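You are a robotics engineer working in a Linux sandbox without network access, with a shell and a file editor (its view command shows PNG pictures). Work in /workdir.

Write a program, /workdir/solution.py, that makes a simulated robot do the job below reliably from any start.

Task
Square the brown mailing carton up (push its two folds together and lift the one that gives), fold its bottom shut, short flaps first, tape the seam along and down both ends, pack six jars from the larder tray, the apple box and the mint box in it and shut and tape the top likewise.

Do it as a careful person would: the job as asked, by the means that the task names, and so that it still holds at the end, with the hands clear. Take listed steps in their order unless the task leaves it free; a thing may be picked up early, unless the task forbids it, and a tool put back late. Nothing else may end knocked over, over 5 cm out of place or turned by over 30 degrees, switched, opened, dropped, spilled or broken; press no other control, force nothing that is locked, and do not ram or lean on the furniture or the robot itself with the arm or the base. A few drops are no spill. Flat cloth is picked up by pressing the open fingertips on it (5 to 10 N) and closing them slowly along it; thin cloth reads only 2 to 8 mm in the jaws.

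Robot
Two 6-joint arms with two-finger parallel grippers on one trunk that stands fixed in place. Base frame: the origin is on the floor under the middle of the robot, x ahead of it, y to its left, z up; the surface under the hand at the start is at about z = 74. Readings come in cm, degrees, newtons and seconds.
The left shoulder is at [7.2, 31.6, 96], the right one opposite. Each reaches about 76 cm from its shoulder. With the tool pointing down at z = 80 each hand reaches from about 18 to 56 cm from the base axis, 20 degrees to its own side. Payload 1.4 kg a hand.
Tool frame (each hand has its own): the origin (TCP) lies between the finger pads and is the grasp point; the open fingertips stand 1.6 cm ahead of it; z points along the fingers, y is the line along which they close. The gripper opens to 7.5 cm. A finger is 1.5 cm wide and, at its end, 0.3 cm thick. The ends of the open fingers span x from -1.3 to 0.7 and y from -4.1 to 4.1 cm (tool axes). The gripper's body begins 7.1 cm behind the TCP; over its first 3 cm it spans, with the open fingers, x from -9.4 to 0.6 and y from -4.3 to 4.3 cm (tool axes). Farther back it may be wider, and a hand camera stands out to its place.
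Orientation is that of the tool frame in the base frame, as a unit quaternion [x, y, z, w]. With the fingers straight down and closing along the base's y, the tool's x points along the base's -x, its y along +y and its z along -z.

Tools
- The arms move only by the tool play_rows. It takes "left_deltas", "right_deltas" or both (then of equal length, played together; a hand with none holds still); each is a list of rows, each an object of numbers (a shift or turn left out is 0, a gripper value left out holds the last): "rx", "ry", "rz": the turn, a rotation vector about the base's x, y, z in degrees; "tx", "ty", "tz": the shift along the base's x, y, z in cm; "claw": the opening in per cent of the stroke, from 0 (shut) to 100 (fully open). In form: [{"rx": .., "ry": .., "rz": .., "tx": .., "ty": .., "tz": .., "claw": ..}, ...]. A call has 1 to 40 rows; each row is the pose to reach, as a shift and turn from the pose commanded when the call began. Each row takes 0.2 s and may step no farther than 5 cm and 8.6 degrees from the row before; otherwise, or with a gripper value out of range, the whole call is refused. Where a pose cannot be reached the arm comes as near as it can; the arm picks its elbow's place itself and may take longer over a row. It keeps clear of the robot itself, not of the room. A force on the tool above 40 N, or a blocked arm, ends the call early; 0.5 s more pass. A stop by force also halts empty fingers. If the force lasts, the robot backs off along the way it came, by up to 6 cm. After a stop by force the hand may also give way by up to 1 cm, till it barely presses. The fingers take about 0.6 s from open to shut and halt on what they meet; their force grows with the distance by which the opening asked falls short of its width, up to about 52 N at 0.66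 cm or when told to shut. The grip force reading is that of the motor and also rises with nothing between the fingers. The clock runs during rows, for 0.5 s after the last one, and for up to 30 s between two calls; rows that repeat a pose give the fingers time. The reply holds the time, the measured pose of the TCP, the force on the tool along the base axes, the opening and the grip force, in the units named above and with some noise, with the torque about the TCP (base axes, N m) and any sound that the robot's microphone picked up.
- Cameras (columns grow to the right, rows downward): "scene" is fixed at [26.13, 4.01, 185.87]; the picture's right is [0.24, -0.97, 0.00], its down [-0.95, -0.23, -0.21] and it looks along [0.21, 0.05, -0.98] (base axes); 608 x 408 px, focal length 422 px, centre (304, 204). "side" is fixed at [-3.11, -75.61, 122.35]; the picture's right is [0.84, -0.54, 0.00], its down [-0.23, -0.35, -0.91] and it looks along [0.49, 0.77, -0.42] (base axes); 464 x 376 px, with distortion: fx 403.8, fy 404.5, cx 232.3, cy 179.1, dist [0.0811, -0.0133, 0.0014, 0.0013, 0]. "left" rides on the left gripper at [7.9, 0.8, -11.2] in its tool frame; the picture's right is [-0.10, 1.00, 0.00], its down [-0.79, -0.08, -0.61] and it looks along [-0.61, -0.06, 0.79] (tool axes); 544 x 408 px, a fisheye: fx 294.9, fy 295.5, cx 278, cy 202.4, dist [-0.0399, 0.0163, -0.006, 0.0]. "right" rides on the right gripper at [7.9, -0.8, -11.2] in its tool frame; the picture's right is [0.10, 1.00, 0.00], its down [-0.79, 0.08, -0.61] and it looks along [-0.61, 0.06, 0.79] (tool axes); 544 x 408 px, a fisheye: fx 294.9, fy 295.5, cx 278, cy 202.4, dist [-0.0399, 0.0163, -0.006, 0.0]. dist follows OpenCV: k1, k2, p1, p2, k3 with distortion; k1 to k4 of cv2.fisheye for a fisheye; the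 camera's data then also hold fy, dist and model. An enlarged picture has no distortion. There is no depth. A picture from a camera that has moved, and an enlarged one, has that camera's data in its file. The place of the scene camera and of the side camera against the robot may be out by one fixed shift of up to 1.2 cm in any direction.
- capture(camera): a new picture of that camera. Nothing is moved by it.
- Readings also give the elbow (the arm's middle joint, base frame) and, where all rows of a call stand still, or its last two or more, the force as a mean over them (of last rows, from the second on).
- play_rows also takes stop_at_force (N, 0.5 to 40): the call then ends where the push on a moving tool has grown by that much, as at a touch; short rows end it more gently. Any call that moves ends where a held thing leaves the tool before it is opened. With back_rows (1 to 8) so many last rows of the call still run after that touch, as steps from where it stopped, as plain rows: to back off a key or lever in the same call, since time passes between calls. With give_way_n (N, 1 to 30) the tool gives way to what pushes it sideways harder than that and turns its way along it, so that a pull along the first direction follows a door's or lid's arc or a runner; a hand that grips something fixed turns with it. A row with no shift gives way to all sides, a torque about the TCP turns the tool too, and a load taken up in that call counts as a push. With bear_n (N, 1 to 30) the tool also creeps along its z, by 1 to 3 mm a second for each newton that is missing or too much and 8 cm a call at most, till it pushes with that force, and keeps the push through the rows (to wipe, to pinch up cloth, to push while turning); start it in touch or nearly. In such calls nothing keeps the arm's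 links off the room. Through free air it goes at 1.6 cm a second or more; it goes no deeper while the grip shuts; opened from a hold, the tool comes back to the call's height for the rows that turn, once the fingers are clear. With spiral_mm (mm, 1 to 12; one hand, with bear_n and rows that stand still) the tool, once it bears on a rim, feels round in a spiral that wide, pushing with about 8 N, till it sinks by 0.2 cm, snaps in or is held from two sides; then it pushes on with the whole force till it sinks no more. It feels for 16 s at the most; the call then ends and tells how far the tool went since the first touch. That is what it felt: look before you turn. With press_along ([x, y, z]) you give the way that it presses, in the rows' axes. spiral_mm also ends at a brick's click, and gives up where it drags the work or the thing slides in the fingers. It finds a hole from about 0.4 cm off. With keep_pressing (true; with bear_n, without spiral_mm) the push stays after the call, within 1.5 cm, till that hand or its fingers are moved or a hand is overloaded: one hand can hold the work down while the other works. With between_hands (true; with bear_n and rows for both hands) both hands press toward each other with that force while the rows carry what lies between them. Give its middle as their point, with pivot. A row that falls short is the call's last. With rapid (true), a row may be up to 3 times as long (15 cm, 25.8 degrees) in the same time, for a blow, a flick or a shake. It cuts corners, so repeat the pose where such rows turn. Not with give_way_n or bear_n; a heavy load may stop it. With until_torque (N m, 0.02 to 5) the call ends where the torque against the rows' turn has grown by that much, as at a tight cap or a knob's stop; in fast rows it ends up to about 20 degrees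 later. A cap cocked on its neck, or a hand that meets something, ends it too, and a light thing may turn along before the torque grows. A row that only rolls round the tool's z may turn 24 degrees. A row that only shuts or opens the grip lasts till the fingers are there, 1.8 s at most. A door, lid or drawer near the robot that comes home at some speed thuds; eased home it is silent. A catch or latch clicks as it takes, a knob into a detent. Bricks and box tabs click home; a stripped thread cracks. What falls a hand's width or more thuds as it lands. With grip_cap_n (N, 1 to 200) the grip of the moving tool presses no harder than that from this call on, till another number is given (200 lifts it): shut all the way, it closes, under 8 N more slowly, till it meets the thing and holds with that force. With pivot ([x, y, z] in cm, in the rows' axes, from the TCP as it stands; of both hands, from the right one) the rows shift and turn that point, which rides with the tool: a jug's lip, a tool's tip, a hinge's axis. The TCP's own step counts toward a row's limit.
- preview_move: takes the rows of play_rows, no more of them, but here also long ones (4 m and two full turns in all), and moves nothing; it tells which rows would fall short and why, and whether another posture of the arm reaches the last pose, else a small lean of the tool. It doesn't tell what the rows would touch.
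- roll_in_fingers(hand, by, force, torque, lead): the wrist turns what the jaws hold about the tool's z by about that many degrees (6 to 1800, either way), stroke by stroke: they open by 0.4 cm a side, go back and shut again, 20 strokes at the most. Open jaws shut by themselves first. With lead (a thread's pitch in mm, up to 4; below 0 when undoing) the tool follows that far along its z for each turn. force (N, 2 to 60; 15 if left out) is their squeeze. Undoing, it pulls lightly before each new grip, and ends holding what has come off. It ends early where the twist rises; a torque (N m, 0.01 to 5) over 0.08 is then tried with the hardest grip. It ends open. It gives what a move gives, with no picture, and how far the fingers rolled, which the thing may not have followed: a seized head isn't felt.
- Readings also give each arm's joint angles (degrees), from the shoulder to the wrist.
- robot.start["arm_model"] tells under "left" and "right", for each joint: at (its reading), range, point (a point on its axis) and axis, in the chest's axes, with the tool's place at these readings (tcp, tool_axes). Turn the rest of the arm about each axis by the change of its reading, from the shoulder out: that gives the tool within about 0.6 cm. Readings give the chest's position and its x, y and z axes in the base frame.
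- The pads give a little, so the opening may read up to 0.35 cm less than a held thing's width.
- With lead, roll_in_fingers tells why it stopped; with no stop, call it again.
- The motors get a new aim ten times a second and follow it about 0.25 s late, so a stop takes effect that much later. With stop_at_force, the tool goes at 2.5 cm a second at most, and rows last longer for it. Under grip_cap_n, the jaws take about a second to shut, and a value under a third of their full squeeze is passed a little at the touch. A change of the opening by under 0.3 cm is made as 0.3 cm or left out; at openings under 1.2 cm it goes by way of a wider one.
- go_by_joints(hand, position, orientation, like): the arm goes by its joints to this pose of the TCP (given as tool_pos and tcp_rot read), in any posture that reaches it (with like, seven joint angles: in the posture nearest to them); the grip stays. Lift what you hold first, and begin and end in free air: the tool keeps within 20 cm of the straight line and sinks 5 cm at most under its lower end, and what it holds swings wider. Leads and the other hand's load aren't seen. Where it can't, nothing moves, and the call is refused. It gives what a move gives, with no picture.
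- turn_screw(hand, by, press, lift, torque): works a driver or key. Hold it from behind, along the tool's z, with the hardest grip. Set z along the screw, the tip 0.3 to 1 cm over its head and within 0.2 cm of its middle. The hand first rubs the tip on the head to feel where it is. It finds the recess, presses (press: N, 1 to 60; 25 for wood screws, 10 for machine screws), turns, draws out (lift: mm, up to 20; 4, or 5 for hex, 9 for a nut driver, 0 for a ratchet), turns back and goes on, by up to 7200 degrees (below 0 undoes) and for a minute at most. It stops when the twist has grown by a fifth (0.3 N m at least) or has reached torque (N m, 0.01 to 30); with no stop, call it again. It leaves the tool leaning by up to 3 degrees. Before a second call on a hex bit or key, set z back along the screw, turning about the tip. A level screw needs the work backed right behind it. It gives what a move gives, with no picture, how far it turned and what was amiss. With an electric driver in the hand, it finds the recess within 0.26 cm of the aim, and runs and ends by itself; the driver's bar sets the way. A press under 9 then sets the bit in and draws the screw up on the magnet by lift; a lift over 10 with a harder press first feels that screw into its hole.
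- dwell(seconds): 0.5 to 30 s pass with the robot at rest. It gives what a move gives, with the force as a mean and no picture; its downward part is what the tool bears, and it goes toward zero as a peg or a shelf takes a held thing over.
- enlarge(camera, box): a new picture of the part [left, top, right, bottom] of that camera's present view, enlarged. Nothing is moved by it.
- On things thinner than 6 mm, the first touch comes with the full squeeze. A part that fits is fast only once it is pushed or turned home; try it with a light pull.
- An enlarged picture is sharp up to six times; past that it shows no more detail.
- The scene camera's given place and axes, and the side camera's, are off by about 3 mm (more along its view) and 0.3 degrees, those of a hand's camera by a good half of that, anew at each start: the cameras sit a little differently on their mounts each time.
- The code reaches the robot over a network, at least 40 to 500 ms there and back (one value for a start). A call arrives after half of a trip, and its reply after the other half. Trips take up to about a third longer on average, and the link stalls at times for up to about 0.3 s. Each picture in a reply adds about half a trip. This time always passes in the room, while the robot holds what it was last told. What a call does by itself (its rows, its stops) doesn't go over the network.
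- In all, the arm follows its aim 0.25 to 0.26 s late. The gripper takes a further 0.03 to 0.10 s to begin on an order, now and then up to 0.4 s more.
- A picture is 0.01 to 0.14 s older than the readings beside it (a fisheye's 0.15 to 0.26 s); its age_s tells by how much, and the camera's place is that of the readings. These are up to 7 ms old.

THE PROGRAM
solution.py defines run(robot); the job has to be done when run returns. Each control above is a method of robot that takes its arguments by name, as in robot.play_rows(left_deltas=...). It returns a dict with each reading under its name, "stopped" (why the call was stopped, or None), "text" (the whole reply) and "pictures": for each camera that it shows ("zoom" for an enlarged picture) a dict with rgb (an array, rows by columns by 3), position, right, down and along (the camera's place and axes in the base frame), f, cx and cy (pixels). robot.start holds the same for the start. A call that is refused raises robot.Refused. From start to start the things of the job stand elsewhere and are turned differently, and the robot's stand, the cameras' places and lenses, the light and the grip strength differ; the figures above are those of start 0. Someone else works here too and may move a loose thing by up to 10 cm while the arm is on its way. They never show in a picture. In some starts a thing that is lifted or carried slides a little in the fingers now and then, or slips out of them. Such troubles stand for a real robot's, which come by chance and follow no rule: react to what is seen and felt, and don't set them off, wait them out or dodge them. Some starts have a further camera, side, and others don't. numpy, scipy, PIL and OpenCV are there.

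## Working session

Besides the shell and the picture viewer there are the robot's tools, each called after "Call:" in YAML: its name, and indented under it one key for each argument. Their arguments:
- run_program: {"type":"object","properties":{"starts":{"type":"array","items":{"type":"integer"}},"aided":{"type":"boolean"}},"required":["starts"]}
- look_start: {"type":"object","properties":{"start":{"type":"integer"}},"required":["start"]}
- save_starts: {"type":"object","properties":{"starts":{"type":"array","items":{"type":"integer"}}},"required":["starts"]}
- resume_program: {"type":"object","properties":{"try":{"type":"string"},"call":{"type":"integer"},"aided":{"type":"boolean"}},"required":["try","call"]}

Start 0 reads:
time: 0.0
left_tool_pos: [19.1, 52.39, 101.96]
left_tcp_rot: [-0.001, 1.0, 0.004, -0.002]
left_ft_force: [0.4, 1.6, 0.5]
left_moment: [0.02, -0.01, 0.01]
left_finger_gap: 7.5
left_finger_force: 0.0
left_joint angles: [-51.8, 2.9, 0.0, 92.7, 84.1, 90.5, -51.6]
left_elbow: [8.1, 32.59, 122.39]
right_tool_pos: [27.3, -0.51, 97.72]
right_tcp_rot: [0.0, 1.0, 0.003, -0.001]
right_ft_force: [0.0, 0.8, -0.5]
right_moment: [0.01, 0.03, 0.03]
right_finger_gap: 7.5
right_finger_force: 0.1
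right_joint angles: [48.8, 26.9, 0.0, 71.9, 81.1, 89.7, 48.8]
right_elbow: [15.18, -19.49, 119.5]
chest position: [0.0, 0.0, 95.99]
chest axes: [[1.0, -0.0004, 0.0], [0.0004, 1.0, 0.0], [0.0, 0.0, 1.0]]
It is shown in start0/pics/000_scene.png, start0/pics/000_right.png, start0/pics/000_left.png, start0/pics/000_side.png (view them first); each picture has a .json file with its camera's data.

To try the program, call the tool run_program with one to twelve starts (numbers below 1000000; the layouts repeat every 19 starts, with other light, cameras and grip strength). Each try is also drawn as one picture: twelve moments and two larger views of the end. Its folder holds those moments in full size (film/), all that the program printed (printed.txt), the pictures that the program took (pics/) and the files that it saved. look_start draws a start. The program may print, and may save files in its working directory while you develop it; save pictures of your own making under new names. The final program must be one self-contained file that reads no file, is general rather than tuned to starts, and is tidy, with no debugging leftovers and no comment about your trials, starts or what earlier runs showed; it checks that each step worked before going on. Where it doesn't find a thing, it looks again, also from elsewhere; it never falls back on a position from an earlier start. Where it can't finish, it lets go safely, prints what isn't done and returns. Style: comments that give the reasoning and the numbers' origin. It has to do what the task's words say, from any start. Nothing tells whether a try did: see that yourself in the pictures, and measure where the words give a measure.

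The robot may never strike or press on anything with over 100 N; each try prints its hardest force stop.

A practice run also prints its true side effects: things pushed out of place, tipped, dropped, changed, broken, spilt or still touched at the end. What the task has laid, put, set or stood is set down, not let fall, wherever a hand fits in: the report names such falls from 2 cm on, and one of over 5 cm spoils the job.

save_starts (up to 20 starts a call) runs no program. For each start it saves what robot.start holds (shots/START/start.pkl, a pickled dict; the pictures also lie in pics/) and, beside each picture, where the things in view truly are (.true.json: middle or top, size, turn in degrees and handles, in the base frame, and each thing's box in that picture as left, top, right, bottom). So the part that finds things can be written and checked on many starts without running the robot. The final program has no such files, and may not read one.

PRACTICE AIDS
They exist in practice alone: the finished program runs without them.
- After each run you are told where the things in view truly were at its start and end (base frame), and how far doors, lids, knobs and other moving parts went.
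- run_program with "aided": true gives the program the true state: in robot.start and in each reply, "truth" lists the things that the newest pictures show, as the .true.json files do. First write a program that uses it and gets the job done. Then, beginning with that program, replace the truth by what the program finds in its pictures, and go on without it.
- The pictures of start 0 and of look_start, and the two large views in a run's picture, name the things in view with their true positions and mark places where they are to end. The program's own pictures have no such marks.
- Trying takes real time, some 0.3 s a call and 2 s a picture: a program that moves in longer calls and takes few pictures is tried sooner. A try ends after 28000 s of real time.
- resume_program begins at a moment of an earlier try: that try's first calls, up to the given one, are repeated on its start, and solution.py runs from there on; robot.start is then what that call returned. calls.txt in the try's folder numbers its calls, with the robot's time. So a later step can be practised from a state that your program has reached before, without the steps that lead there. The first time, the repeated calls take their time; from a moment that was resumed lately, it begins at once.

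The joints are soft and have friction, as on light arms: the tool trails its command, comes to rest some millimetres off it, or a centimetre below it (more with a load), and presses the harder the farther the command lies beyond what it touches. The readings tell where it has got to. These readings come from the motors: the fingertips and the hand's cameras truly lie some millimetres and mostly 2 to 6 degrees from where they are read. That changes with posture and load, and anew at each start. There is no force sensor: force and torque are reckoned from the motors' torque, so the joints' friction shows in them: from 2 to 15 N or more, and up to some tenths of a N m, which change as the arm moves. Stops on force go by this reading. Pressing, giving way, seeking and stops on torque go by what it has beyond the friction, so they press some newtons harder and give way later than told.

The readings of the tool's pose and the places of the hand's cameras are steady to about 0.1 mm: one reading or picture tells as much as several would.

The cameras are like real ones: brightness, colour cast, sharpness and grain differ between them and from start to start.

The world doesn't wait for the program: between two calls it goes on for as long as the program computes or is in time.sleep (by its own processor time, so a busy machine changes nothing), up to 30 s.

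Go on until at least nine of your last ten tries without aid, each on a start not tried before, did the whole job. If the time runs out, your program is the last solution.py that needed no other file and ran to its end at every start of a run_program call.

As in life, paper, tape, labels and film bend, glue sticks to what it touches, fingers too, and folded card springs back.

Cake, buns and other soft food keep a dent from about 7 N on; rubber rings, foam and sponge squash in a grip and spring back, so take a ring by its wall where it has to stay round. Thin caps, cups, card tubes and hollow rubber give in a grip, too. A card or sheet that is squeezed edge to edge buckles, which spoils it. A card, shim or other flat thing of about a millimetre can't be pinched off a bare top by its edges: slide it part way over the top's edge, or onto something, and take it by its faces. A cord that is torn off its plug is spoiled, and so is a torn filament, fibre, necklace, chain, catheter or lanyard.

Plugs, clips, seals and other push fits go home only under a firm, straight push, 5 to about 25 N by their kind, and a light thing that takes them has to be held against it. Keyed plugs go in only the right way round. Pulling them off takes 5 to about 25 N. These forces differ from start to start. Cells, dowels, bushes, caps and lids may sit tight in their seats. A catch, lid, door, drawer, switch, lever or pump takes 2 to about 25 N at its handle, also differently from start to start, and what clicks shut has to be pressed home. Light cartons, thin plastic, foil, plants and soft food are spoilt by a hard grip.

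```bash
cd /workdir; ls -laR . | head -50; nproc; free -g; python3 -V; cat start0/pics/*.json
```

```text
.:
total 16
drwxr-xr-x  4 agent agent 4096 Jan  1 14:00 .
drwxr-xr-x 22 root  root  4096 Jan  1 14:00 ..
drwxr-xr-x  2 agent agent 4096 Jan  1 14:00 pics
drwxr-xr-x  3 agent agent 4096 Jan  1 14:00 start0

./pics:
total 8
drwxr-xr-x 2 agent agent 4096 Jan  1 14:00 .
drwxr-xr-x 4 agent agent 4096 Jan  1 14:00 ..

./start0:
total 12
drwxr-xr-x 3 agent agent 4096 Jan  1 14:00 .
drwxr-xr-x 4 agent agent 4096 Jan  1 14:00 ..
drwxr-xr-x 2 agent agent 4096 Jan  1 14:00 pics

./start0/pics:
total 1288
drwxr-xr-x 2 agent agent   4096 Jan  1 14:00 .
drwxr-xr-x 3 agent agent   4096 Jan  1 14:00 ..
-rw-r--r-- 1 agent agent    270 Jan  1  1970 000_left.json
-rw-r--r-- 1 agent agent 298329 Jan  1  1970 000_left.png
-rw-r--r-- 1 agent agent    268 Jan  1  1970 000_right.json
-rw-r--r-- 1 agent agent 333044 Jan  1  1970 000_right.png
-rw-r--r-- 1 agent agent    194 Jan  1  1970 000_scene.json
-rw-r--r-- 1 agent agent 378857 Jan  1  1970 000_scene.png
-rw-r--r-- 1 agent agent    275 Jan  1  1970 000_side.json
-rw-r--r-- 1 agent agent 275965 Jan  1  1970 000_side.png
2
               total        used        free      shared  buff/cache   available
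Mem:               3           0           3           0           0           3
Swap:              0           0           0
Python 3.13.15
{"position": [11.13, 53.05, 113.26], "right": [0.0962, 0.9953, 0.0093], "down": [0.7886, -0.0819, 0.6095], "along": [0.6074, -0.0513, -0.7928], "f": 294.9, "cx": 278.0, "cy": 202.4, "fy": 295.5, "dist": [-0.0399, 0.0163, -0.006, 0.0], "model": "fisheye", "age_s": 0.185}{"position": [19.42, -1.34, 108.94], "right": [-0.0966, 0.9953, 0.0051], "down": [0.7878, 0.0733, 0.6116], "along": [0.6083, 0.063, -0.7912], "f": 294.9, "cx": 278.0, "cy": 202.4, "fy": 295.5, "dist": [-0.0399, 0.0163, -0.006, 0.0], "model": "fisheye", "age_s": 0.184}{"position": [26.13, 4.01, 185.87], "right": [0.2392, -0.971, 0.0], "down": [-0.9488, -0.2338, -0.2122], "along": [0.2061, 0.0508, -0.9772], "f": 421.8, "cx": 304.0, "cy": 204.0, "age_s": 0.115}{"position": [-3.11, -75.61, 122.35], "right": [0.8434, -0.5373, 0.0], "down": [-0.2256, -0.3541, -0.9076], "along": [0.4877, 0.7654, -0.4198], "f": 403.8, "cx": 232.3, "cy": 179.1, "fy": 404.5, "dist": [0.0811, -0.0133, 0.0014, 0.0013, 0], "model": "radial", "age_s": 0.105}
```

View /workdir/start0/pics/000_scene.png

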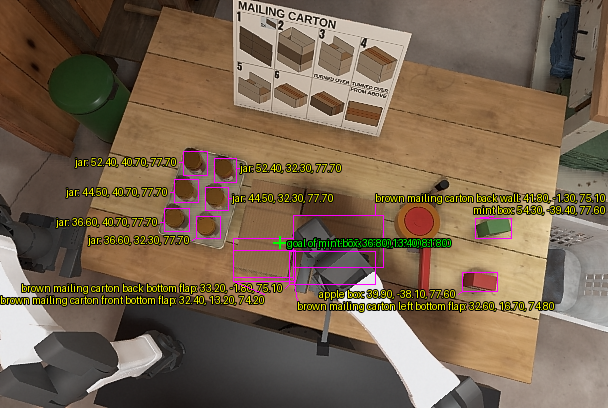

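View /workdir/start0/pics/000_side.png

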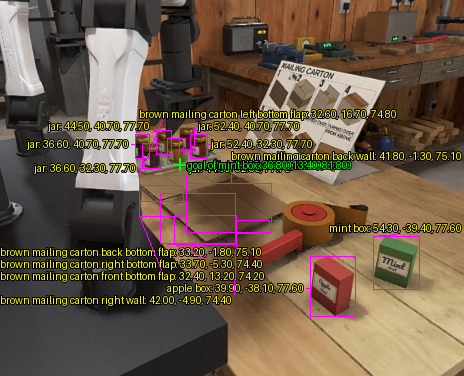

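View /workdir/start0/pics/000_left.png

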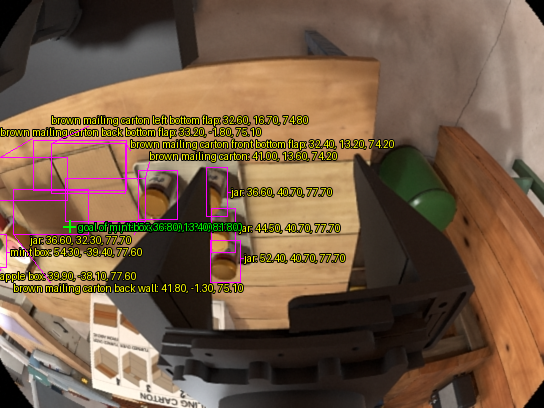

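View /workdir/start0/pics/000_right.png

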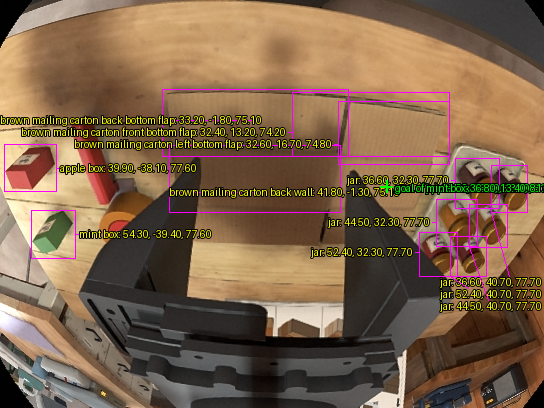

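Call:
save_starts:
  starts: [0,1,2,3,4,5,6,7,8,9,10,11,12,13,14,15,16,17,18]

```text
shots/0: start.pkl, pics/000_scene.true.json, pics/000_right.true.json, pics/000_left.true.json, pics/000_side.true.json
shots/1: start.pkl, pics/000_scene.true.json, pics/000_right.true.json, pics/000_left.true.json, pics/000_side.true.json
shots/2: start.pkl, pics/000_scene.true.json, pics/000_right.true.json, pics/000_left.true.json, pics/000_side.true.json
shots/3: start.pkl, pics/000_scene.true.json, pics/000_right.true.json, pics/000_left.true.json, pics/000_side.true.json
shots/4: start.pkl, pics/000_scene.true.json, pics/000_right.true.json, pics/000_left.true.json, pics/000_side.true.json
shots/5: start.pkl, pics/000_scene.true.json, pics/000_right.true.json, pics/000_left.true.json, pics/000_side.true.json
shots/6: start.pkl, pics/000_scene.true.json, pics/000_right.true.json, pics/000_left.true.json, pics/000_side.true.json
shots/7: start.pkl, pics/000_scene.true.json, pics/000_right.true.json, pics/000_left.true.json, pics/000_side.true.json
shots/8: start.pkl, pics/000_scene.true.json, pics/000_right.true.json, pics/000_left.true.json, pics/000_side.true.json
shots/9: start.pkl, pics/000_scene.true.json, pics/000_right.true.json, pics/000_left.true.json, pics/000_side.true.json
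shots/10: start.pkl, pics/000_scene.true.json, pics/000_right.true.json, pics/000_left.true.json, pics/000_side.true.json
shots/11: start.pkl, pics/000_scene.true.json, pics/000_right.true.json, pics/000_left.true.json, pics/000_side.true.json
shots/12: start.pkl, pics/000_scene.true.json, pics/000_right.true.json, pics/000_left.true.json, pics/000_side.true.json
shots/13: start.pkl, pics/000_scene.true.json, pics/000_right.true.json, pics/000_left.true.json, pics/000_side.true.json
shots/14: start.pkl, pics/000_scene.true.json, pics/000_right.true.json, pics/000_left.true.json, pics/000_side.true.json
shots/15: start.pkl, pics/000_scene.true.json, pics/000_right.true.json, pics/000_left.true.json, pics/000_side.true.json
shots/16: start.pkl, pics/000_scene.true.json, pics/000_right.true.json, pics/000_left.true.json, pics/000_side.true.json
shots/17: start.pkl, pics/000_scene.true.json, pics/000_right.true.json, pics/000_left.true.json, pics/000_side.true.json
shots/18: start.pkl, pics/000_scene.true.json, pics/000_right.true.json, pics/000_left.true.json, pics/000_side.true.json
```

```bash
cd /workdir; ls -R shots/0; cat shots/0/pics/000_scene.true.json; echo; python3 -c "
import pickle
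d=pickle.load(open('shots/0/start.pkl','rb'))
for k,v in d.items():
    if k=='pictures':
        for c,p in v.items(): print(c,{a:(b if a!='rgb' else b.shape) for a,b in p.items()})
    else: print(k,':',v)
"; pip list 2>/dev/null
```

```text
shots/0:
pics
start.pkl

shots/0/pics:
000_left.json
000_left.png
000_left.true.json
000_right.json
000_right.png
000_right.true.json
000_scene.json
000_scene.png
000_scene.true.json
000_side.json
000_side.png
000_side.true.json
{"time_s": 0.0, "things": [{"name": "brown mailing carton", "centre": [41.0, 13.6, 74.2], "size": [22.0, 9.6, 0.4], "yaw": -87.0, "tilt": 0, "foot_top_z": [74.0, 74.3]}, {"name": "jar", "centre": [36.6, 40.7, 77.7], "size": [5.0, 5.0, 6.6], "yaw": -99.0, "tilt": 0, "foot_top_z": [74.4, 81.0], "box": [164, 208, 189, 231]}, {"name": "brown mailing carton inside", "top": [36.8, 13.4, 81.8], "size": [20.8, 13.8], "yaw": -87.0}, {"name": "jar", "centre": [44.5, 32.3, 77.7], "size": [5.0, 5.0, 6.6], "yaw": -99.0, "tilt": 0, "foot_top_z": [74.4, 81.0], "box": [205, 187, 228, 210]}, {"name": "jar", "centre": [52.4, 40.7, 77.7], "size": [5.0, 5.0, 6.6], "yaw": -90.0, "tilt": 0, "foot_top_z": [74.4, 81.0], "box": [183, 151, 207, 175]}, {"name": "jar", "centre": [44.5, 40.7, 77.7], "size": [5.0, 5.0, 6.6], "yaw": -81.0, "tilt": 0, "foot_top_z": [74.4, 81.0], "box": [174, 179, 198, 202]}, {"name": "jar", "centre": [52.4, 32.3, 77.7], "size": [5.0, 5.0, 6.6], "yaw": -81.0, "tilt": 0, "foot_top_z": [74.4, 81.0], "box": [214, 158, 236, 182]}, {"name": "jar", "centre": [36.6, 32.3, 77.7], "size": [5.0, 5.0, 6.6], "yaw": -90.0, "tilt": 0, "foot_top_z": [74.4, 81.0], "box": [196, 216, 220, 238]}, {"name": "apple box", "centre": [39.9, -38.1, 77.6], "size": [5.6, 3.4, 7.2], "yaw": -88.0, "tilt": 0, "foot_top_z": [74.0, 81.2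], "box": [462, 272, 497, 291]}, {"name": "mint box", "centre": [54.3, -39.4, 77.6], "size": [5.6, 3.4, 7.2], "yaw": -67.0, "tilt": 0, "foot_top_z": [74.0, 81.2], "box": [475, 218, 511, 238]}, {"name": "brown mailing carton back bottom flap", "centre": [33.2, -1.8, 75.1], "handles": [[30.4, -5.5, 75.1]], "moves": "turns", "axis": [0.05, -1.0, 0.0], "pivot": [37.0, -1.6, 75.1], "now": 0.0, "shut_open": [90.0, 0.0], "box": [289, 251, 375, 284]}, {"name": "brown mailing carton right bottom flap", "centre": [33.7, -5.3, 74.4], "handles": [[30.7, -3.0, 74.4]], "moves": "turns", "axis": [-0.05, 1.0, -0.03], "pivot": [37.6, -5.1, 74.4], "now": -0.0, "shut_open": [90.0, 0.0]}, {"name": "brown mailing carton back wall", "centre": [41.8, -1.3, 75.1], "moves": "turns", "axis": [-1.0, -0.05, 0.0], "pivot": [42.4, -12.3, 74.9], "now": 178.0, "shut_open": [90.0, 0.0], "box": [293, 215, 383, 267]}, {"name": "brown mailing carton front bottom flap", "centre": [32.4, 13.2, 74.2], "handles": [[29.3, 16.6, 74.2]], "moves": "turns", "axis": [-0.05, 1.0, 0.0], "pivot": [36.2, 13.4, 74.2], "now": 0.0, "shut_open": [90.0, 0.0], "box": [233, 250, 295, 281]}, {"name": "brown mailing carton right wall", "centre": [42.0, -4.9, 74.4], "moves": "turns", "axis": [-1.0, -0.05, 0.0], "pivot": [41.6, 2.7, 74.3], "now": 2.0, "shut_open": [90.0, 0.0]}, {"name": "brown mailing carton left bottom flap", "centre": [32.6, 16.7, 74.8], "handles": [[29.8, 14.2, 74.9]], "moves": "turns", "axis": [0.05, -1.0, 0.03], "pivot": [36.5, 16.9, 74.8], "now": 0.0, "shut_open": [90.0, 0.0], "box": [233, 238, 293, 277]}]}
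stopped : None
text : time: 0.0
left_tool_pos: [19.1, 52.39, 101.96]
left_tcp_rot: [-0.001, 1.0, 0.004, -0.002]
left_ft_force: [0.4, 1.6, 0.5]
left_moment: [0.02, -0.01, 0.01]
left_finger_gap: 7.5
left_finger_force: 0.0
left_joint angles: [-51.8, 2.9, 0.0, 92.7, 84.1, 90.5, -51.6]
left_elbow: [8.1, 32.59, 122.39]
right_tool_pos: [27.3, -0.51, 97.72]
right_tcp_rot: [0.0, 1.0, 0.003, -0.001]
right_ft_force: [0.0, 0.8, -0.5]
right_moment: [0.01, 0.03, 0.03]
right_finger_gap: 7.5
right_finger_force: 0.1
right_joint angles: [48.8, 26.9, 0.0, 71.9, 81.1, 89.7, 48.8]
right_elbow: [15.18, -19.49, 119.5]
chest position: [0.0, 0.0, 95.99]
chest axes: [[1.0, -0.0004, 0.0], [0.0004, 1.0, 0.0], [0.0, 0.0, 1.0]]
time : 0.0
left_tool_pos : [19.1, 52.39, 101.96]
left_tcp_rot : [-0.001, 1.0, 0.004, -0.002]
left_ft_force : [0.4, 1.6, 0.5]
left_moment : [0.02, -0.01, 0.01]
left_finger_gap : 7.5
left_finger_force : 0.0
left_joint angles : [-51.8, 2.9, 0.0, 92.7, 84.1, 90.5, -51.6]
left_elbow : [8.1, 32.59, 122.39]
right_tool_pos : [27.3, -0.51, 97.72]
right_tcp_rot : [0.0, 1.0, 0.003, -0.001]
right_ft_force : [0.0, 0.8, -0.5]
right_moment : [0.01, 0.03, 0.03]
right_finger_gap : 7.5
right_finger_force : 0.1
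right_joint angles : [48.8, 26.9, 0.0, 71.9, 81.1, 89.7, 48.8]
right_elbow : [15.18, -19.49, 119.5]
chest position : [0.0, 0.0, 95.99]
chest axes : [[1.0, -0.0004, 0.0], [0.0004, 1.0, 0.0], [0.0, 0.0, 1.0]]
scene {'position': array([ 26.13,   4.01, 185.87]), 'right': array([ 0.2392, -0.971 ,  0.    ]), 'down': array([-0.9488, -0.2338, -0.2122]), 'along': array([ 0.2061,  0.0508, -0.9772]), 'f': 421.8, 'cx': 304.0, 'cy': 204.0, 'age_s': 0.115, 'rgb': (408, 608, 3)}
right {'position': array([ 19.42,  -1.34, 108.94]), 'right': array([-0.0966,  0.9953,  0.0051]), 'down': array([0.7878, 0.0733, 0.6116]), 'along': array([ 0.6083,  0.063 , -0.7912]), 'f': 294.9, 'cx': 278.0, 'cy': 202.4, 'fy': 295.5, 'dist': array([-0.0399,  0.0163, -0.006 ,  0.    ]), 'model': 'fisheye', 'age_s': 0.184, 'rgb': (408, 544, 3)}
left {'position': array([ 11.13,  53.05, 113.26]), 'right': array([0.0962, 0.9953, 0.0093]), 'down': array([ 0.7886, -0.0819,  0.6095]), 'along': array([ 0.6074, -0.0513, -0.7928]), 'f': 294.9, 'cx': 278.0, 'cy': 202.4, 'fy': 295.5, 'dist': array([-0.0399,  0.0163, -0.006 ,  0.    ]), 'model': 'fisheye', 'age_s': 0.185, 'rgb': (408, 544, 3)}
side {'position': array([ -3.11, -75.61, 122.35]), 'right': array([ 0.8434, -0.5373,  0.    ]), 'down': array([-0.2256, -0.3541, -0.9076]), 'along': array([ 0.4877,  0.7654, -0.4198]), 'f': 403.8, 'cx': 232.3, 'cy': 179.1, 'fy': 404.5, 'dist': array([ 0.0811, -0.0133,  0.0014,  0.0013,  0.    ]), 'model': 'radial', 'age_s': 0.105, 'rgb': (376, 464, 3)}
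arm_model : {'left': {'at': [-51.8, 2.85, 0.0, 92.69, 84.15, 90.46, -51.64], 'range': [[-148.0, 173.0], [-88.0, 118.0], [0.0, 0.0], [2.0, 175.0], [-88.0, 88.0], [2.0, 178.0], [-118.0, 118.0]], 'point': [[6.0, 30.0, -4.09], [7.24, 31.57, 0.0], [7.24, 31.57, 0.0], [8.05, 32.6, 26.37], [23.49, 52.22, 29.98], [25.96, 55.36, 22.6], [23.5, 52.29, 19.05]], 'axis': [[0.0, 0.0, -1.0], [-0.7858, 0.6185, 0.0], [0.0, 0.0, 0.0], [-0.7858, 0.6185, 0.0], [-0.7858, 0.6185, 0.0], [0.6184, 0.7858, 0.0055], [0.003, -0.0093, 1.0]], 'slides': [False, False, False, False, False, False, False], 'tcp': [19.06, 52.4, 5.96], 'tool_axes': [[-1.0, -0.0028, 0.0029], [-0.0027, 1.0, 0.0093], [-0.003, 0.0093, -1.0]]}, 'right': {'at': [48.84, 26.92, 0.0, 71.86, 81.08, 89.75, 48.8], 'range': [[-148.0, 173.0], [-88.0, 118.0], [0.0, 0.0], [2.0, 175.0], [-88.0, 88.0], [2.0, 178.0], [-118.0, 118.0]], 'point': [[6.0, -30.0, -4.09], [7.31, -28.49, 0.0], [7.31, -28.49, 0.0], [15.18, -19.49, 23.54], [31.72, -0.58, 25.73], [34.34, 2.41, 18.34], [31.73, -0.55, 14.8]], 'axis': [[0.0, 0.0, 1.0], [-0.7528, 0.6582, 0.0], [0.0, 0.0, 0.0], [-0.7528, 0.6582, 0.0], [-0.7528, 0.6582, 0.0], [-0.6582, -0.7528, -0.0025], [-0.0017, 0.0047, -1.0]], 'slides': [False, False, False, False, False, False, False], 'tcp': [27.31, -0.49, 1.71], 'tool_axes': [[-1.0, -0.0006, 0.0017], [-0.0006, 1.0, 0.0047], [-0.0017, 0.0047, -1.0]]}}
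```

```bash
cd /workdir; python3 -c "
import pickle,json,cv2,numpy as np
ims=[]
for s in range(19):
    d=pickle.load(open(f'shots/{s}/start.pkl','rb'))
    im=d['pictures']['scene']['rgb'].copy()
    cv2.putText(im,str(s),(5,30),0,1,(255,255,0),2)
    ims.append(im)
    print(s, list(d['pictures']), d['left_tool_pos'], d['right_tool_pos'], d['chest position'], np.round(d['pictures']['scene']['position'],1), d['pictures']['scene']['f'], d['pictures']['scene']['rgb'].shape, d['pictures']['scene'].get('model'))
    t=json.load(open(f'shots/{s}/pics/000_scene.true.json'))
    for th in t['things']:
        if 'jar' in th['name'] : print('    jar', th['centre'],end='')
    print()
    for th in t['things']:
        if 'flap' not in th['name'] and 'jar' not in th['name']: print('   ',th['name'],{k:v for k,v in th.items() if k in('centre','top','size','yaw','pivot','now')})
ims.append(np.zeros_like(ims[0]))
for k in range(0,20,4):
    cv2.imwrite(f'm{k}.png',cv2.cvtColor(np.vstack([np.hstack(ims[k:k+2]),np.hstack(ims[k+2:k+4])]),cv2.COLOR_RGB2BGR))
"; python3 -c "import scipy,cv2,numpy,PIL;print(scipy.__version__,cv2.__version__,numpy.__version__)"; python3 -c "import matplotlib" ; python3 -c "import mujoco"
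```

```text
0 ['scene', 'right', 'left', 'side'] [19.1, 52.39, 101.96] [27.3, -0.51, 97.72] [0.0, 0.0, 95.99] [ 26.1   4.  185.9] 421.8 (408, 608, 3) None
    jar [36.6, 40.7, 77.7]    jar [44.5, 32.3, 77.7]    jar [52.4, 40.7, 77.7]    jar [44.5, 40.7, 77.7]    jar [52.4, 32.3, 77.7]    jar [36.6, 32.3, 77.7]
    brown mailing carton {'centre': [41.0, 13.6, 74.2], 'size': [22.0, 9.6, 0.4], 'yaw': -87.0}
    brown mailing carton inside {'top': [36.8, 13.4, 81.8], 'size': [20.8, 13.8], 'yaw': -87.0}
    apple box {'centre': [39.9, -38.1, 77.6], 'size': [5.6, 3.4, 7.2], 'yaw': -88.0}
    mint box {'centre': [54.3, -39.4, 77.6], 'size': [5.6, 3.4, 7.2], 'yaw': -67.0}
    brown mailing carton back wall {'centre': [41.8, -1.3, 75.1], 'pivot': [42.4, -12.3, 74.9], 'now': 178.0}
    brown mailing carton right wall {'centre': [42.0, -4.9, 74.4], 'pivot': [41.6, 2.7, 74.3], 'now': 2.0}
1 ['scene', 'right', 'left', 'side'] [26.72, 45.61, 97.56] [25.31, -10.22, 101.39] [-0.0, 0.01, 96.0] [ 39.2 -20.7 191.8] 306.3 (408, 608, 3) None
    jar [46.6, 17.3, 77.7]    jar [62.4, 17.3, 77.7]    jar [62.4, 25.7, 77.7]    jar [46.6, 25.7, 77.7]    jar [54.5, 25.7, 77.7]    jar [54.5, 17.3, 77.7]
    brown mailing carton {'centre': [49.0, -10.9, 74.2], 'size': [22.0, 9.6, 0.4], 'yaw': -113.0}
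    brown mailing carton inside {'top': [45.1, -9.3, 81.9], 'size': [20.8, 13.8], 'yaw': -113.0}
    apple box {'centre': [48.6, -54.3, 77.6], 'size': [5.6, 3.4, 7.2], 'yaw': -89.0}
    mint box {'centre': [64.2, -55.4, 77.6], 'size': [5.6, 3.4, 7.2], 'yaw': -102.0}
    brown mailing carton back wall {'centre': [43.2, -24.8, 75.1], 'pivot': [38.9, -34.9, 74.8], 'now': 178.0}
    brown mailing carton left wall {'centre': [50.3, -7.7, 74.9], 'pivot': [47.4, -14.6, 74.9], 'now': 2.0}
2 ['scene', 'right', 'left', 'side'] [24.29, 48.44, 101.12] [31.11, -12.43, 97.66] [0.0, 0.0, 95.99] [ 24.2   7.3 190. ] 382.7 (408, 608, 3) None
    jar [57.4, 30.7, 77.7]    jar [57.4, 22.3, 77.7]    jar [49.5, 30.7, 77.7]    jar [49.5, 22.3, 77.7]    jar [41.6, 30.7, 77.7]    jar [41.6, 22.3, 77.7]
    brown mailing carton {'centre': [42.4, 0.3, 74.2], 'size': [22.0, 9.6, 0.4], 'yaw': -110.0}
    brown mailing carton inside {'top': [38.4, 1.7, 81.8], 'size': [20.8, 13.8], 'yaw': -110.0}
    apple box {'centre': [43.8, -51.8, 77.6], 'size': [5.6, 3.4, 7.2], 'yaw': -102.0}
    mint box {'centre': [56.1, -49.3, 77.6], 'size': [5.6, 3.4, 7.2], 'yaw': -58.0}
    brown mailing carton back wall {'centre': [37.1, -13.8, 75.1], 'pivot': [33.3, -24.1, 74.9], 'now': 178.0}
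    brown mailing carton right wall {'centre': [35.9, -17.1, 74.4], 'pivot': [38.5, -10.0, 74.3], 'now': 2.0}
3 ['scene', 'right', 'left', 'side'] [32.43, 22.59, 97.67] [31.79, -10.49, 97.69] [-0.01, -0.0, 95.99] [ 30.3 -16.5 183.3] 333.2 (408, 608, 3) None
    jar [57.4, 30.7, 77.7]    jar [49.5, 22.3, 77.7]    jar [41.6, 22.3, 77.7]    jar [41.6, 30.7, 77.7]    jar [57.4, 22.3, 77.7]    jar [49.5, 30.7, 77.7]
    brown mailing carton {'centre': [42.4, 1.3, 74.2], 'size': [22.0, 9.6, 0.4], 'yaw': -78.0}
    brown mailing carton inside {'top': [38.3, 0.4, 81.8], 'size': [20.8, 13.8], 'yaw': -78.0}
    apple box {'centre': [48.5, -47.3, 77.6], 'size': [5.6, 3.4, 7.2], 'yaw': -69.0}
    mint box {'centre': [56.0, -47.6, 77.6], 'size': [5.6, 3.4, 7.2], 'yaw': -59.0}
    brown mailing carton back wall {'centre': [45.4, -13.4, 75.1], 'pivot': [47.6, -24.2, 74.9], 'now': 178.0}
    brown mailing carton right wall {'centre': [46.1, -16.9, 74.4], 'pivot': [44.6, -9.5, 74.3], 'now': 2.0}
4 ['scene', 'right', 'left', 'side'] [25.6, 46.82, 97.56] [26.04, -8.43, 100.2] [-0.01, -0.0, 96.01] [ 38.1  31.1 185.6] 374.1 (408, 608, 3) None
    jar [54.5, 17.3, 77.7]    jar [54.5, 25.7, 77.7]    jar [62.4, 17.3, 77.7]    jar [62.4, 25.7, 77.7]    jar [46.6, 25.7, 77.7]    jar [46.6, 17.3, 77.7]
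    brown mailing carton {'centre': [46.8, -1.4, 74.2], 'size': [22.0, 9.6, 0.4], 'yaw': -110.0}
    brown mailing carton inside {'top': [42.8, 0.0, 81.8], 'size': [20.8, 13.8], 'yaw': -110.0}
    apple box {'centre': [48.8, -52.2, 77.6], 'size': [5.6, 3.4, 7.2], 'yaw': -100.0}
    mint box {'centre': [63.3, -55.7, 77.6], 'size': [5.6, 3.4, 7.2], 'yaw': -74.0}
    brown mailing carton back wall {'centre': [41.7, -15.5, 75.1], 'pivot': [37.9, -25.9, 74.9], 'now': 178.0}
    brown mailing carton right wall {'centre': [40.5, -18.9, 74.4], 'pivot': [43.0, -11.8, 74.3], 'now': 2.0}
5 ['scene', 'right', 'left', 'side'] [18.45, 52.79, 102.07] [27.35, 1.34, 97.69] [0.0, 0.01, 96.0] [ 31.8  24.1 187.6] 356.4 (408, 608, 3) None
    jar [62.4, 45.7, 77.7]    jar [54.5, 45.7, 77.7]    jar [46.6, 45.7, 77.7]    jar [54.5, 37.3, 77.7]    jar [46.6, 37.3, 77.7]    jar [62.4, 37.3, 77.7]
    brown mailing carton {'centre': [49.6, 19.0, 74.2], 'size': [22.0, 9.6, 0.4], 'yaw': -90.0}
    brown mailing carton inside {'top': [45.4, 19.0, 81.8], 'size': [20.8, 13.8], 'yaw': -90.0}
    apple box {'centre': [47.6, -33.5, 77.6], 'size': [5.6, 3.4, 7.2], 'yaw': -109.0}
    mint box {'centre': [61.1, -35.3, 77.6], 'size': [5.6, 3.4, 7.2], 'yaw': -93.0}
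    brown mailing carton back wall {'centre': [49.6, 4.0, 75.1], 'pivot': [49.5, -7.0, 74.9], 'now': 178.0}
    brown mailing carton left wall {'centre': [49.6, 22.5, 74.8], 'pivot': [49.6, 15.0, 74.9], 'now': 2.0}
6 ['scene', 'right', 'left', 'side'] [26.59, 45.71, 97.54] [31.46, -10.88, 97.72] [-0.01, 0.01, 96.0] [ 71.2 -33.6 187.3] 406.7 (408, 608, 3) None
    jar [49.5, 25.7, 77.7]    jar [49.5, 17.3, 77.7]    jar [57.4, 17.3, 77.7]    jar [41.6, 17.3, 77.7]    jar [41.6, 25.7, 77.7]    jar [57.4, 25.7, 77.7]
    brown mailing carton {'centre': [42.8, -9.6, 74.2], 'size': [22.0, 9.6, 0.4], 'yaw': -96.0}
    brown mailing carton inside {'top': [38.6, -9.1, 81.9], 'size': [20.8, 13.8], 'yaw': -96.0}
    apple box {'centre': [43.9, -52.3, 77.6], 'size': [5.6, 3.4, 7.2], 'yaw': -83.0}
    mint box {'centre': [55.2, -54.7, 77.6], 'size': [5.6, 3.4, 7.2], 'yaw': -69.0}
    brown mailing carton left wall {'centre': [43.2, -6.1, 74.9], 'pivot': [42.4, -13.5, 74.9], 'now': 2.0}
    brown mailing carton back wall {'centre': [41.1, -24.5, 75.1], 'pivot': [39.9, -35.4, 74.8], 'now': 178.0}
7 ['scene', 'right', 'left', 'side'] [23.5, 48.82, 100.67] [26.61, -6.25, 97.68] [-0.01, -0.01, 96.0] [ 29.8  25.  183.2] 348.8 (408, 608, 3) None
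    jar [44.5, 22.3, 77.7]    jar [52.4, 22.3, 77.7]    jar [36.6, 22.3, 77.7]    jar [44.5, 30.7, 77.7]    jar [52.4, 30.7, 77.7]    jar [36.6, 30.7, 77.7]
    brown mailing carton {'centre': [39.5, 2.5, 74.2], 'size': [22.0, 9.6, 0.4], 'yaw': -101.0}
    brown mailing carton inside {'top': [35.4, 3.3, 81.8], 'size': [20.8, 13.8], 'yaw': -101.0}
    apple box {'centre': [39.7, -48.3, 77.6], 'size': [5.6, 3.4, 7.2], 'yaw': -72.0}
    mint box {'centre': [51.8, -48.4, 77.6], 'size': [5.6, 3.4, 7.2], 'yaw': -101.0}
    brown mailing carton back wall {'centre': [36.7, -12.2, 75.1], 'pivot': [34.6, -23.0, 74.9], 'now': 178.0}
    brown mailing carton right wall {'centre': [36.0, -15.7, 74.4], 'pivot': [37.4, -8.3, 74.3], 'now': 2.0}
8 ['scene', 'right', 'left', 'side'] [34.44, 19.21, 97.69] [26.82, -5.47, 97.68] [0.0, -0.0, 95.99] [ 65.1  27.6 213.1] 548.3 (408, 608, 3) None
    jar [31.6, 30.7, 77.7]    jar [39.5, 22.3, 77.7]    jar [47.4, 30.7, 77.7]    jar [31.6, 22.3, 77.7]    jar [39.5, 30.7, 77.7]    jar [47.4, 22.3, 77.7]
    brown mailing carton {'centre': [35.2, 3.1, 74.2], 'size': [22.0, 9.6, 0.4], 'yaw': -93.0}
    brown mailing carton inside {'top': [31.0, 3.3, 81.8], 'size': [20.8, 13.8], 'yaw': -93.0}
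    apple box {'centre': [36.4, -50.4, 77.6], 'size': [5.6, 3.4, 7.2], 'yaw': -95.0}
    mint box {'centre': [47.8, -47.3, 77.6], 'size': [5.6, 3.4, 7.2], 'yaw': -88.0}
    larder tray {'centre': [39.5, 26.5, 74.7], 'size': [18.0, 25.0, 1.4], 'yaw': -90.0}
    brown mailing carton back wall {'centre': [34.3, -11.9, 75.1], 'pivot': [33.6, -22.9, 74.9], 'now': 178.0}
9 ['scene', 'right', 'left', 'side'] [22.65, 50.12, 97.6] [26.81, -5.61, 97.65] [-0.01, -0.01, 95.99] [ 37.5  16.6 190. ] 322.4 (408, 608, 3) None
    jar [59.5, 35.7, 77.7]    jar [67.4, 27.3, 77.7]    jar [67.4, 35.7, 77.7]    jar [51.6, 27.3, 77.7]    jar [51.6, 35.7, 77.7]    jar [59.5, 27.3, 77.7]
    brown mailing carton {'centre': [52.1, 8.1, 74.2], 'size': [22.0, 9.6, 0.4], 'yaw': -113.0}
    brown mailing carton inside {'top': [48.2, 9.7, 81.8], 'size': [20.8, 13.8], 'yaw': -113.0}
    apple box {'centre': [52.4, -44.8, 77.6], 'size': [5.6, 3.4, 7.2], 'yaw': -84.0}
    mint box {'centre': [67.8, -44.9, 77.6], 'size': [5.6, 3.4, 7.2], 'yaw': -117.0}
    brown mailing carton back wall {'centre': [46.3, -5.8, 75.1], 'pivot': [42.0, -15.9, 74.9], 'now': 178.0}
10 ['scene', 'right', 'left', 'side'] [21.6, 50.39, 101.42] [26.6, -6.46, 97.66] [0.0, 0.0, 96.0] [ 12.6  43.4 212. ] 560.5 (408, 608, 3) None
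    jar [36.6, 27.3, 77.7]    jar [52.4, 35.7, 77.7]    jar [36.6, 35.7, 77.7]    jar [52.4, 27.3, 77.7]    jar [44.5, 35.7, 77.7]    jar [44.5, 27.3, 77.7]
    brown mailing carton {'centre': [37.1, 5.1, 74.2], 'size': [22.0, 9.6, 0.4], 'yaw': -98.0}
    brown mailing carton inside {'top': [32.9, 5.7, 81.8], 'size': [20.8, 13.8], 'yaw': -98.0}
    apple box {'centre': [38.1, -44.0, 77.6], 'size': [5.6, 3.4, 7.2], 'yaw': -94.0}
    mint box {'centre': [54.6, -44.8, 77.6], 'size': [5.6, 3.4, 7.2], 'yaw': -81.0}
    brown mailing carton back wall {'centre': [34.9, -9.7, 75.1], 'pivot': [33.4, -20.6, 74.9], 'now': 178.0}
    brown mailing carton right wall {'centre': [34.4, -13.2, 74.4], 'pivot': [35.5, -5.8, 74.3], 'now': 2.0}
11 ['scene', 'right', 'left', 'side'] [23.37, 48.9, 97.64] [26.04, -8.29, 102.33] [0.01, 0.0, 96.0] [ 49.2 -14.3 189.2] 443.9 (408, 608, 3) None
    jar [52.4, 22.3, 77.7]    jar [36.6, 22.3, 77.7]    jar [52.4, 30.7, 77.7]    jar [44.5, 30.7, 77.7]    jar [36.6, 30.7, 77.7]    jar [44.5, 22.3, 77.7]
    brown mailing carton {'centre': [38.7, 4.3, 74.2], 'size': [22.0, 9.6, 0.4], 'yaw': -87.0}
    brown mailing carton inside {'top': [34.5, 4.1, 81.8], 'size': [20.8, 13.8], 'yaw': -87.0}
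    apple box {'centre': [40.7, -49.7, 77.6], 'size': [5.6, 3.4, 7.2], 'yaw': -75.0}
    mint box {'centre': [50.8, -50.4, 77.6], 'size': [5.6, 3.4, 7.2], 'yaw': -96.0}
    brown mailing carton back wall {'centre': [39.5, -10.7, 75.1], 'pivot': [40.0, -21.7, 74.9], 'now': 178.0}
    brown mailing carton right wall {'centre': [39.6, -14.2, 74.4], 'pivot': [39.2, -6.7, 74.3], 'now': 2.0}
12 ['scene', 'right', 'left', 'side'] [20.27, 51.6, 97.67] [30.05, -39.36, 97.46] [-0.02, -0.01, 95.99] [ 50.1  10.6 185.8] 302.0 (408, 608, 3) None
    jar [52.4, 40.7, 77.7]    jar [44.5, 32.3, 77.7]    jar [44.5, 40.7, 77.7]    jar [52.4, 32.3, 77.7]    jar [36.6, 40.7, 77.7]    jar [36.6, 32.3, 77.7]
    brown mailing carton {'centre': [39.3, 5.3, 74.2], 'size': [22.0, 9.6, 0.4], 'yaw': -110.0}
    brown mailing carton inside {'top': [35.3, 6.7, 81.9], 'size': [20.8, 13.8], 'yaw': -110.0}
    apple box {'centre': [38.8, -41.8, 77.6], 'size': [5.6, 3.4, 7.2], 'yaw': -91.0}
    mint box {'centre': [50.1, -40.0, 77.6], 'size': [5.6, 3.4, 7.2], 'yaw': -107.0}
    red tape gun {'centre': [48.2, -21.0, 76.9], 'size': [30.7, 12.5, 5.8], 'yaw': 3.0}
    brown mailing carton right wall {'centre': [33.0, -12.2, 74.4], 'pivot': [35.6, -5.1, 74.3], 'now': 2.0}
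    larder tray {'centre': [44.5, 36.5, 74.7], 'size': [18.0, 25.0, 1.4], 'yaw': -90.0}
    brown mailing carton back wall {'centre': [34.2, -8.9, 75.1], 'pivot': [30.5, -19.2, 74.9], 'now': 178.0}
13 ['scene', 'right', 'left', 'side'] [28.7, 27.21, 102.23] [26.78, -5.42, 97.67] [0.0, 0.01, 96.01] [ 35.4  28.8 182.9] 259.8 (408, 608, 3) None
    jar [49.5, 32.3, 77.7]    jar [41.6, 32.3, 77.7]    jar [57.4, 32.3, 77.7]    jar [41.6, 40.7, 77.7]    jar [57.4, 40.7, 77.7]    jar [49.5, 40.7, 77.7]
    brown mailing carton {'centre': [43.8, 6.1, 74.2], 'size': [22.0, 9.6, 0.4], 'yaw': -67.0}
    brown mailing carton inside {'top': [39.9, 4.4, 81.9], 'size': [20.8, 13.8], 'yaw': -67.0}
    apple box {'centre': [44.9, -39.4, 77.6], 'size': [5.6, 3.4, 7.2], 'yaw': -81.0}
    mint box {'centre': [57.8, -40.6, 77.6], 'size': [5.6, 3.4, 7.2], 'yaw': -71.0}
    brown mailing carton left wall {'centre': [42.4, 9.3, 74.8], 'pivot': [45.3, 2.4, 74.9], 'now': 2.0}
    brown mailing carton back wall {'centre': [49.6, -7.7, 75.1], 'pivot': [53.9, -17.8, 74.9], 'now': 178.0}
    larder tray {'centre': [49.5, 36.5, 74.7], 'size': [18.0, 25.0, 1.4], 'yaw': -90.0}
14 ['scene', 'right', 'left', 'side'] [32.63, 40.52, 97.63] [27.05, -2.57, 97.72] [0.0, -0.01, 96.02] [ 36.2 -18.4 180.9] 313.9 (408, 608, 3) None
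    jar [49.5, 45.7, 77.7]    jar [41.6, 37.3, 77.7]    jar [49.5, 37.3, 77.7]    jar [57.4, 45.7, 77.7]    jar [57.4, 37.3, 77.7]    jar [41.6, 45.7, 77.7]
    brown mailing carton {'centre': [48.1, 17.5, 74.2], 'size': [22.0, 9.6, 0.4], 'yaw': -90.0}
    brown mailing carton inside {'top': [43.8, 17.5, 81.8], 'size': [20.8, 13.8], 'yaw': -90.0}
    apple box {'centre': [45.5, -33.0, 77.6], 'size': [5.6, 3.4, 7.2], 'yaw': -90.0}
    mint box {'centre': [56.5, -33.0, 77.6], 'size': [5.6, 3.4, 7.2], 'yaw': -90.0}
    larder tray {'centre': [49.5, 41.5, 74.7], 'size': [18.0, 25.0, 1.4], 'yaw': -90.0}
    brown mailing carton back wall {'centre': [48.1, 2.5, 75.1], 'pivot': [48.0, -8.5, 74.9], 'now': 178.0}
    brown mailing carton right wall {'centre': [48.0, -1.0, 74.4], 'pivot': [48.1, 6.5, 74.3], 'now': 2.0}
15 ['scene', 'right', 'left', 'side'] [27.5, 35.28, 103.16] [27.24, 2.74, 97.68] [0.02, -0.02, 96.02] [ 26.1  15.9 184.4] 385.5 (408, 608, 3) None
    jar [49.5, 37.3, 77.7]    jar [57.4, 45.7, 77.7]    jar [41.6, 37.3, 77.7]    jar [49.5, 45.7, 77.7]    jar [41.6, 45.7, 77.7]    jar [57.4, 37.3, 77.7]
    brown mailing carton {'centre': [43.5, 17.1, 74.2], 'size': [22.0, 9.6, 0.4], 'yaw': -88.0}
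    brown mailing carton inside {'top': [39.2, 17.0, 81.8], 'size': [20.8, 13.8], 'yaw': -88.0}
    apple box {'centre': [47.4, -34.6, 77.6], 'size': [5.6, 3.4, 7.2], 'yaw': -64.0}
    mint box {'centre': [56.5, -35.3, 77.6], 'size': [5.6, 3.4, 7.2], 'yaw': -87.0}
    brown mailing carton back wall {'centre': [43.9, 2.2, 75.1], 'pivot': [44.2, -8.8, 74.9], 'now': 178.0}
    brown mailing carton left wall {'centre': [43.4, 20.7, 74.8], 'pivot': [43.6, 13.2, 74.9], 'now': 2.0}
16 ['scene', 'right', 'left', 'side'] [19.73, 51.99, 100.77] [27.22, -2.12, 97.68] [0.0, -0.02, 96.0] [ 31.3  32.1 182.4] 306.2 (408, 608, 3) None
    jar [36.6, 32.3, 77.7]    jar [44.5, 40.7, 77.7]    jar [52.4, 40.7, 77.7]    jar [44.5, 32.3, 77.7]    jar [52.4, 32.3, 77.7]    jar [36.6, 40.7, 77.7]
    brown mailing carton {'centre': [40.5, 8.6, 74.2], 'size': [22.0, 9.6, 0.4], 'yaw': -95.0}
    brown mailing carton inside {'top': [36.3, 8.9, 81.8], 'size': [20.8, 13.8], 'yaw': -95.0}
    apple box {'centre': [42.1, -37.8, 77.6], 'size': [5.6, 3.4, 7.2], 'yaw': -76.0}
    mint box {'centre': [49.2, -38.5, 77.6], 'size': [5.6, 3.4, 7.2], 'yaw': -74.0}
    brown mailing carton back wall {'centre': [39.3, -6.4, 75.1], 'pivot': [38.4, -17.3, 74.9], 'now': 178.0}
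    brown mailing carton left wall {'centre': [40.8, 12.1, 74.8], 'pivot': [40.2, 4.6, 74.9], 'now': 2.0}
17 ['scene', 'right', 'left', 'side'] [22.31, 49.86, 101.86] [26.83, -5.32, 97.68] [-0.01, -0.01, 95.98] [ 31.4  25.9 184.4] 321.0 (408, 608, 3) None
    jar [49.5, 27.3, 77.7]    jar [41.6, 35.7, 77.7]    jar [49.5, 35.7, 77.7]    jar [57.4, 35.7, 77.7]    jar [57.4, 27.3, 77.7]    jar [41.6, 27.3, 77.7]
    brown mailing carton {'centre': [41.9, 4.4, 74.2], 'size': [22.0, 9.6, 0.4], 'yaw': -64.0}
    brown mailing carton inside {'top': [38.1, 2.5, 81.8], 'size': [20.8, 13.8], 'yaw': -64.0}
    apple box {'centre': [46.9, -43.6, 77.6], 'size': [5.6, 3.4, 7.2], 'yaw': -105.0}
    mint box {'centre': [56.9, -42.1, 77.6], 'size': [5.6, 3.4, 7.2], 'yaw': -77.0}
    brown mailing carton left wall {'centre': [40.4, 7.5, 74.8], 'pivot': [43.7, 0.8, 74.9], 'now': 2.0}
    brown mailing carton back wall {'centre': [48.6, -9.1, 75.1], 'pivot': [53.5, -18.9, 74.9], 'now': 178.0}
18 ['scene', 'right', 'left', 'side'] [21.7, 50.57, 97.64] [29.28, -40.95, 97.49] [-0.01, -0.0, 95.99] [  4.3  33.3 214.2] 560.5 (408, 608, 3) None
    jar [36.6, 27.3, 77.7]    jar [36.6, 35.7, 77.7]    jar [52.4, 35.7, 77.7]    jar [44.5, 35.7, 77.7]    jar [44.5, 27.3, 77.7]    jar [52.4, 27.3, 77.7]
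    brown mailing carton {'centre': [39.3, 6.5, 74.2], 'size': [22.0, 9.6, 0.4], 'yaw': -72.0}
    brown mailing carton inside {'top': [35.3, 5.2, 81.8], 'size': [20.8, 13.8], 'yaw': -72.0}
    apple box {'centre': [37.7, -44.4, 77.6], 'size': [5.6, 3.4, 7.2], 'yaw': -100.0}
    mint box {'centre': [50.7, -44.4, 77.6], 'size': [5.6, 3.4, 7.2], 'yaw': -99.0}
    red tape gun {'centre': [46.9, -25.9, 76.9], 'size': [30.7, 12.5, 5.8], 'yaw': 18.0}
    larder tray {'centre': [44.5, 31.5, 74.7], 'size': [18.0, 25.0, 1.4], 'yaw': -90.0}
    brown mailing carton back wall {'centre': [43.9, -7.8, 75.1], 'pivot': [47.3, -18.3, 74.9], 'now': 178.0}
1.16.1 4.12.0 2.3.5Traceback (most recent call last):
  File "<string>", line 1, in <module>
    import matplotlib
ModuleNotFoundError: No module named 'matplotlib'
```

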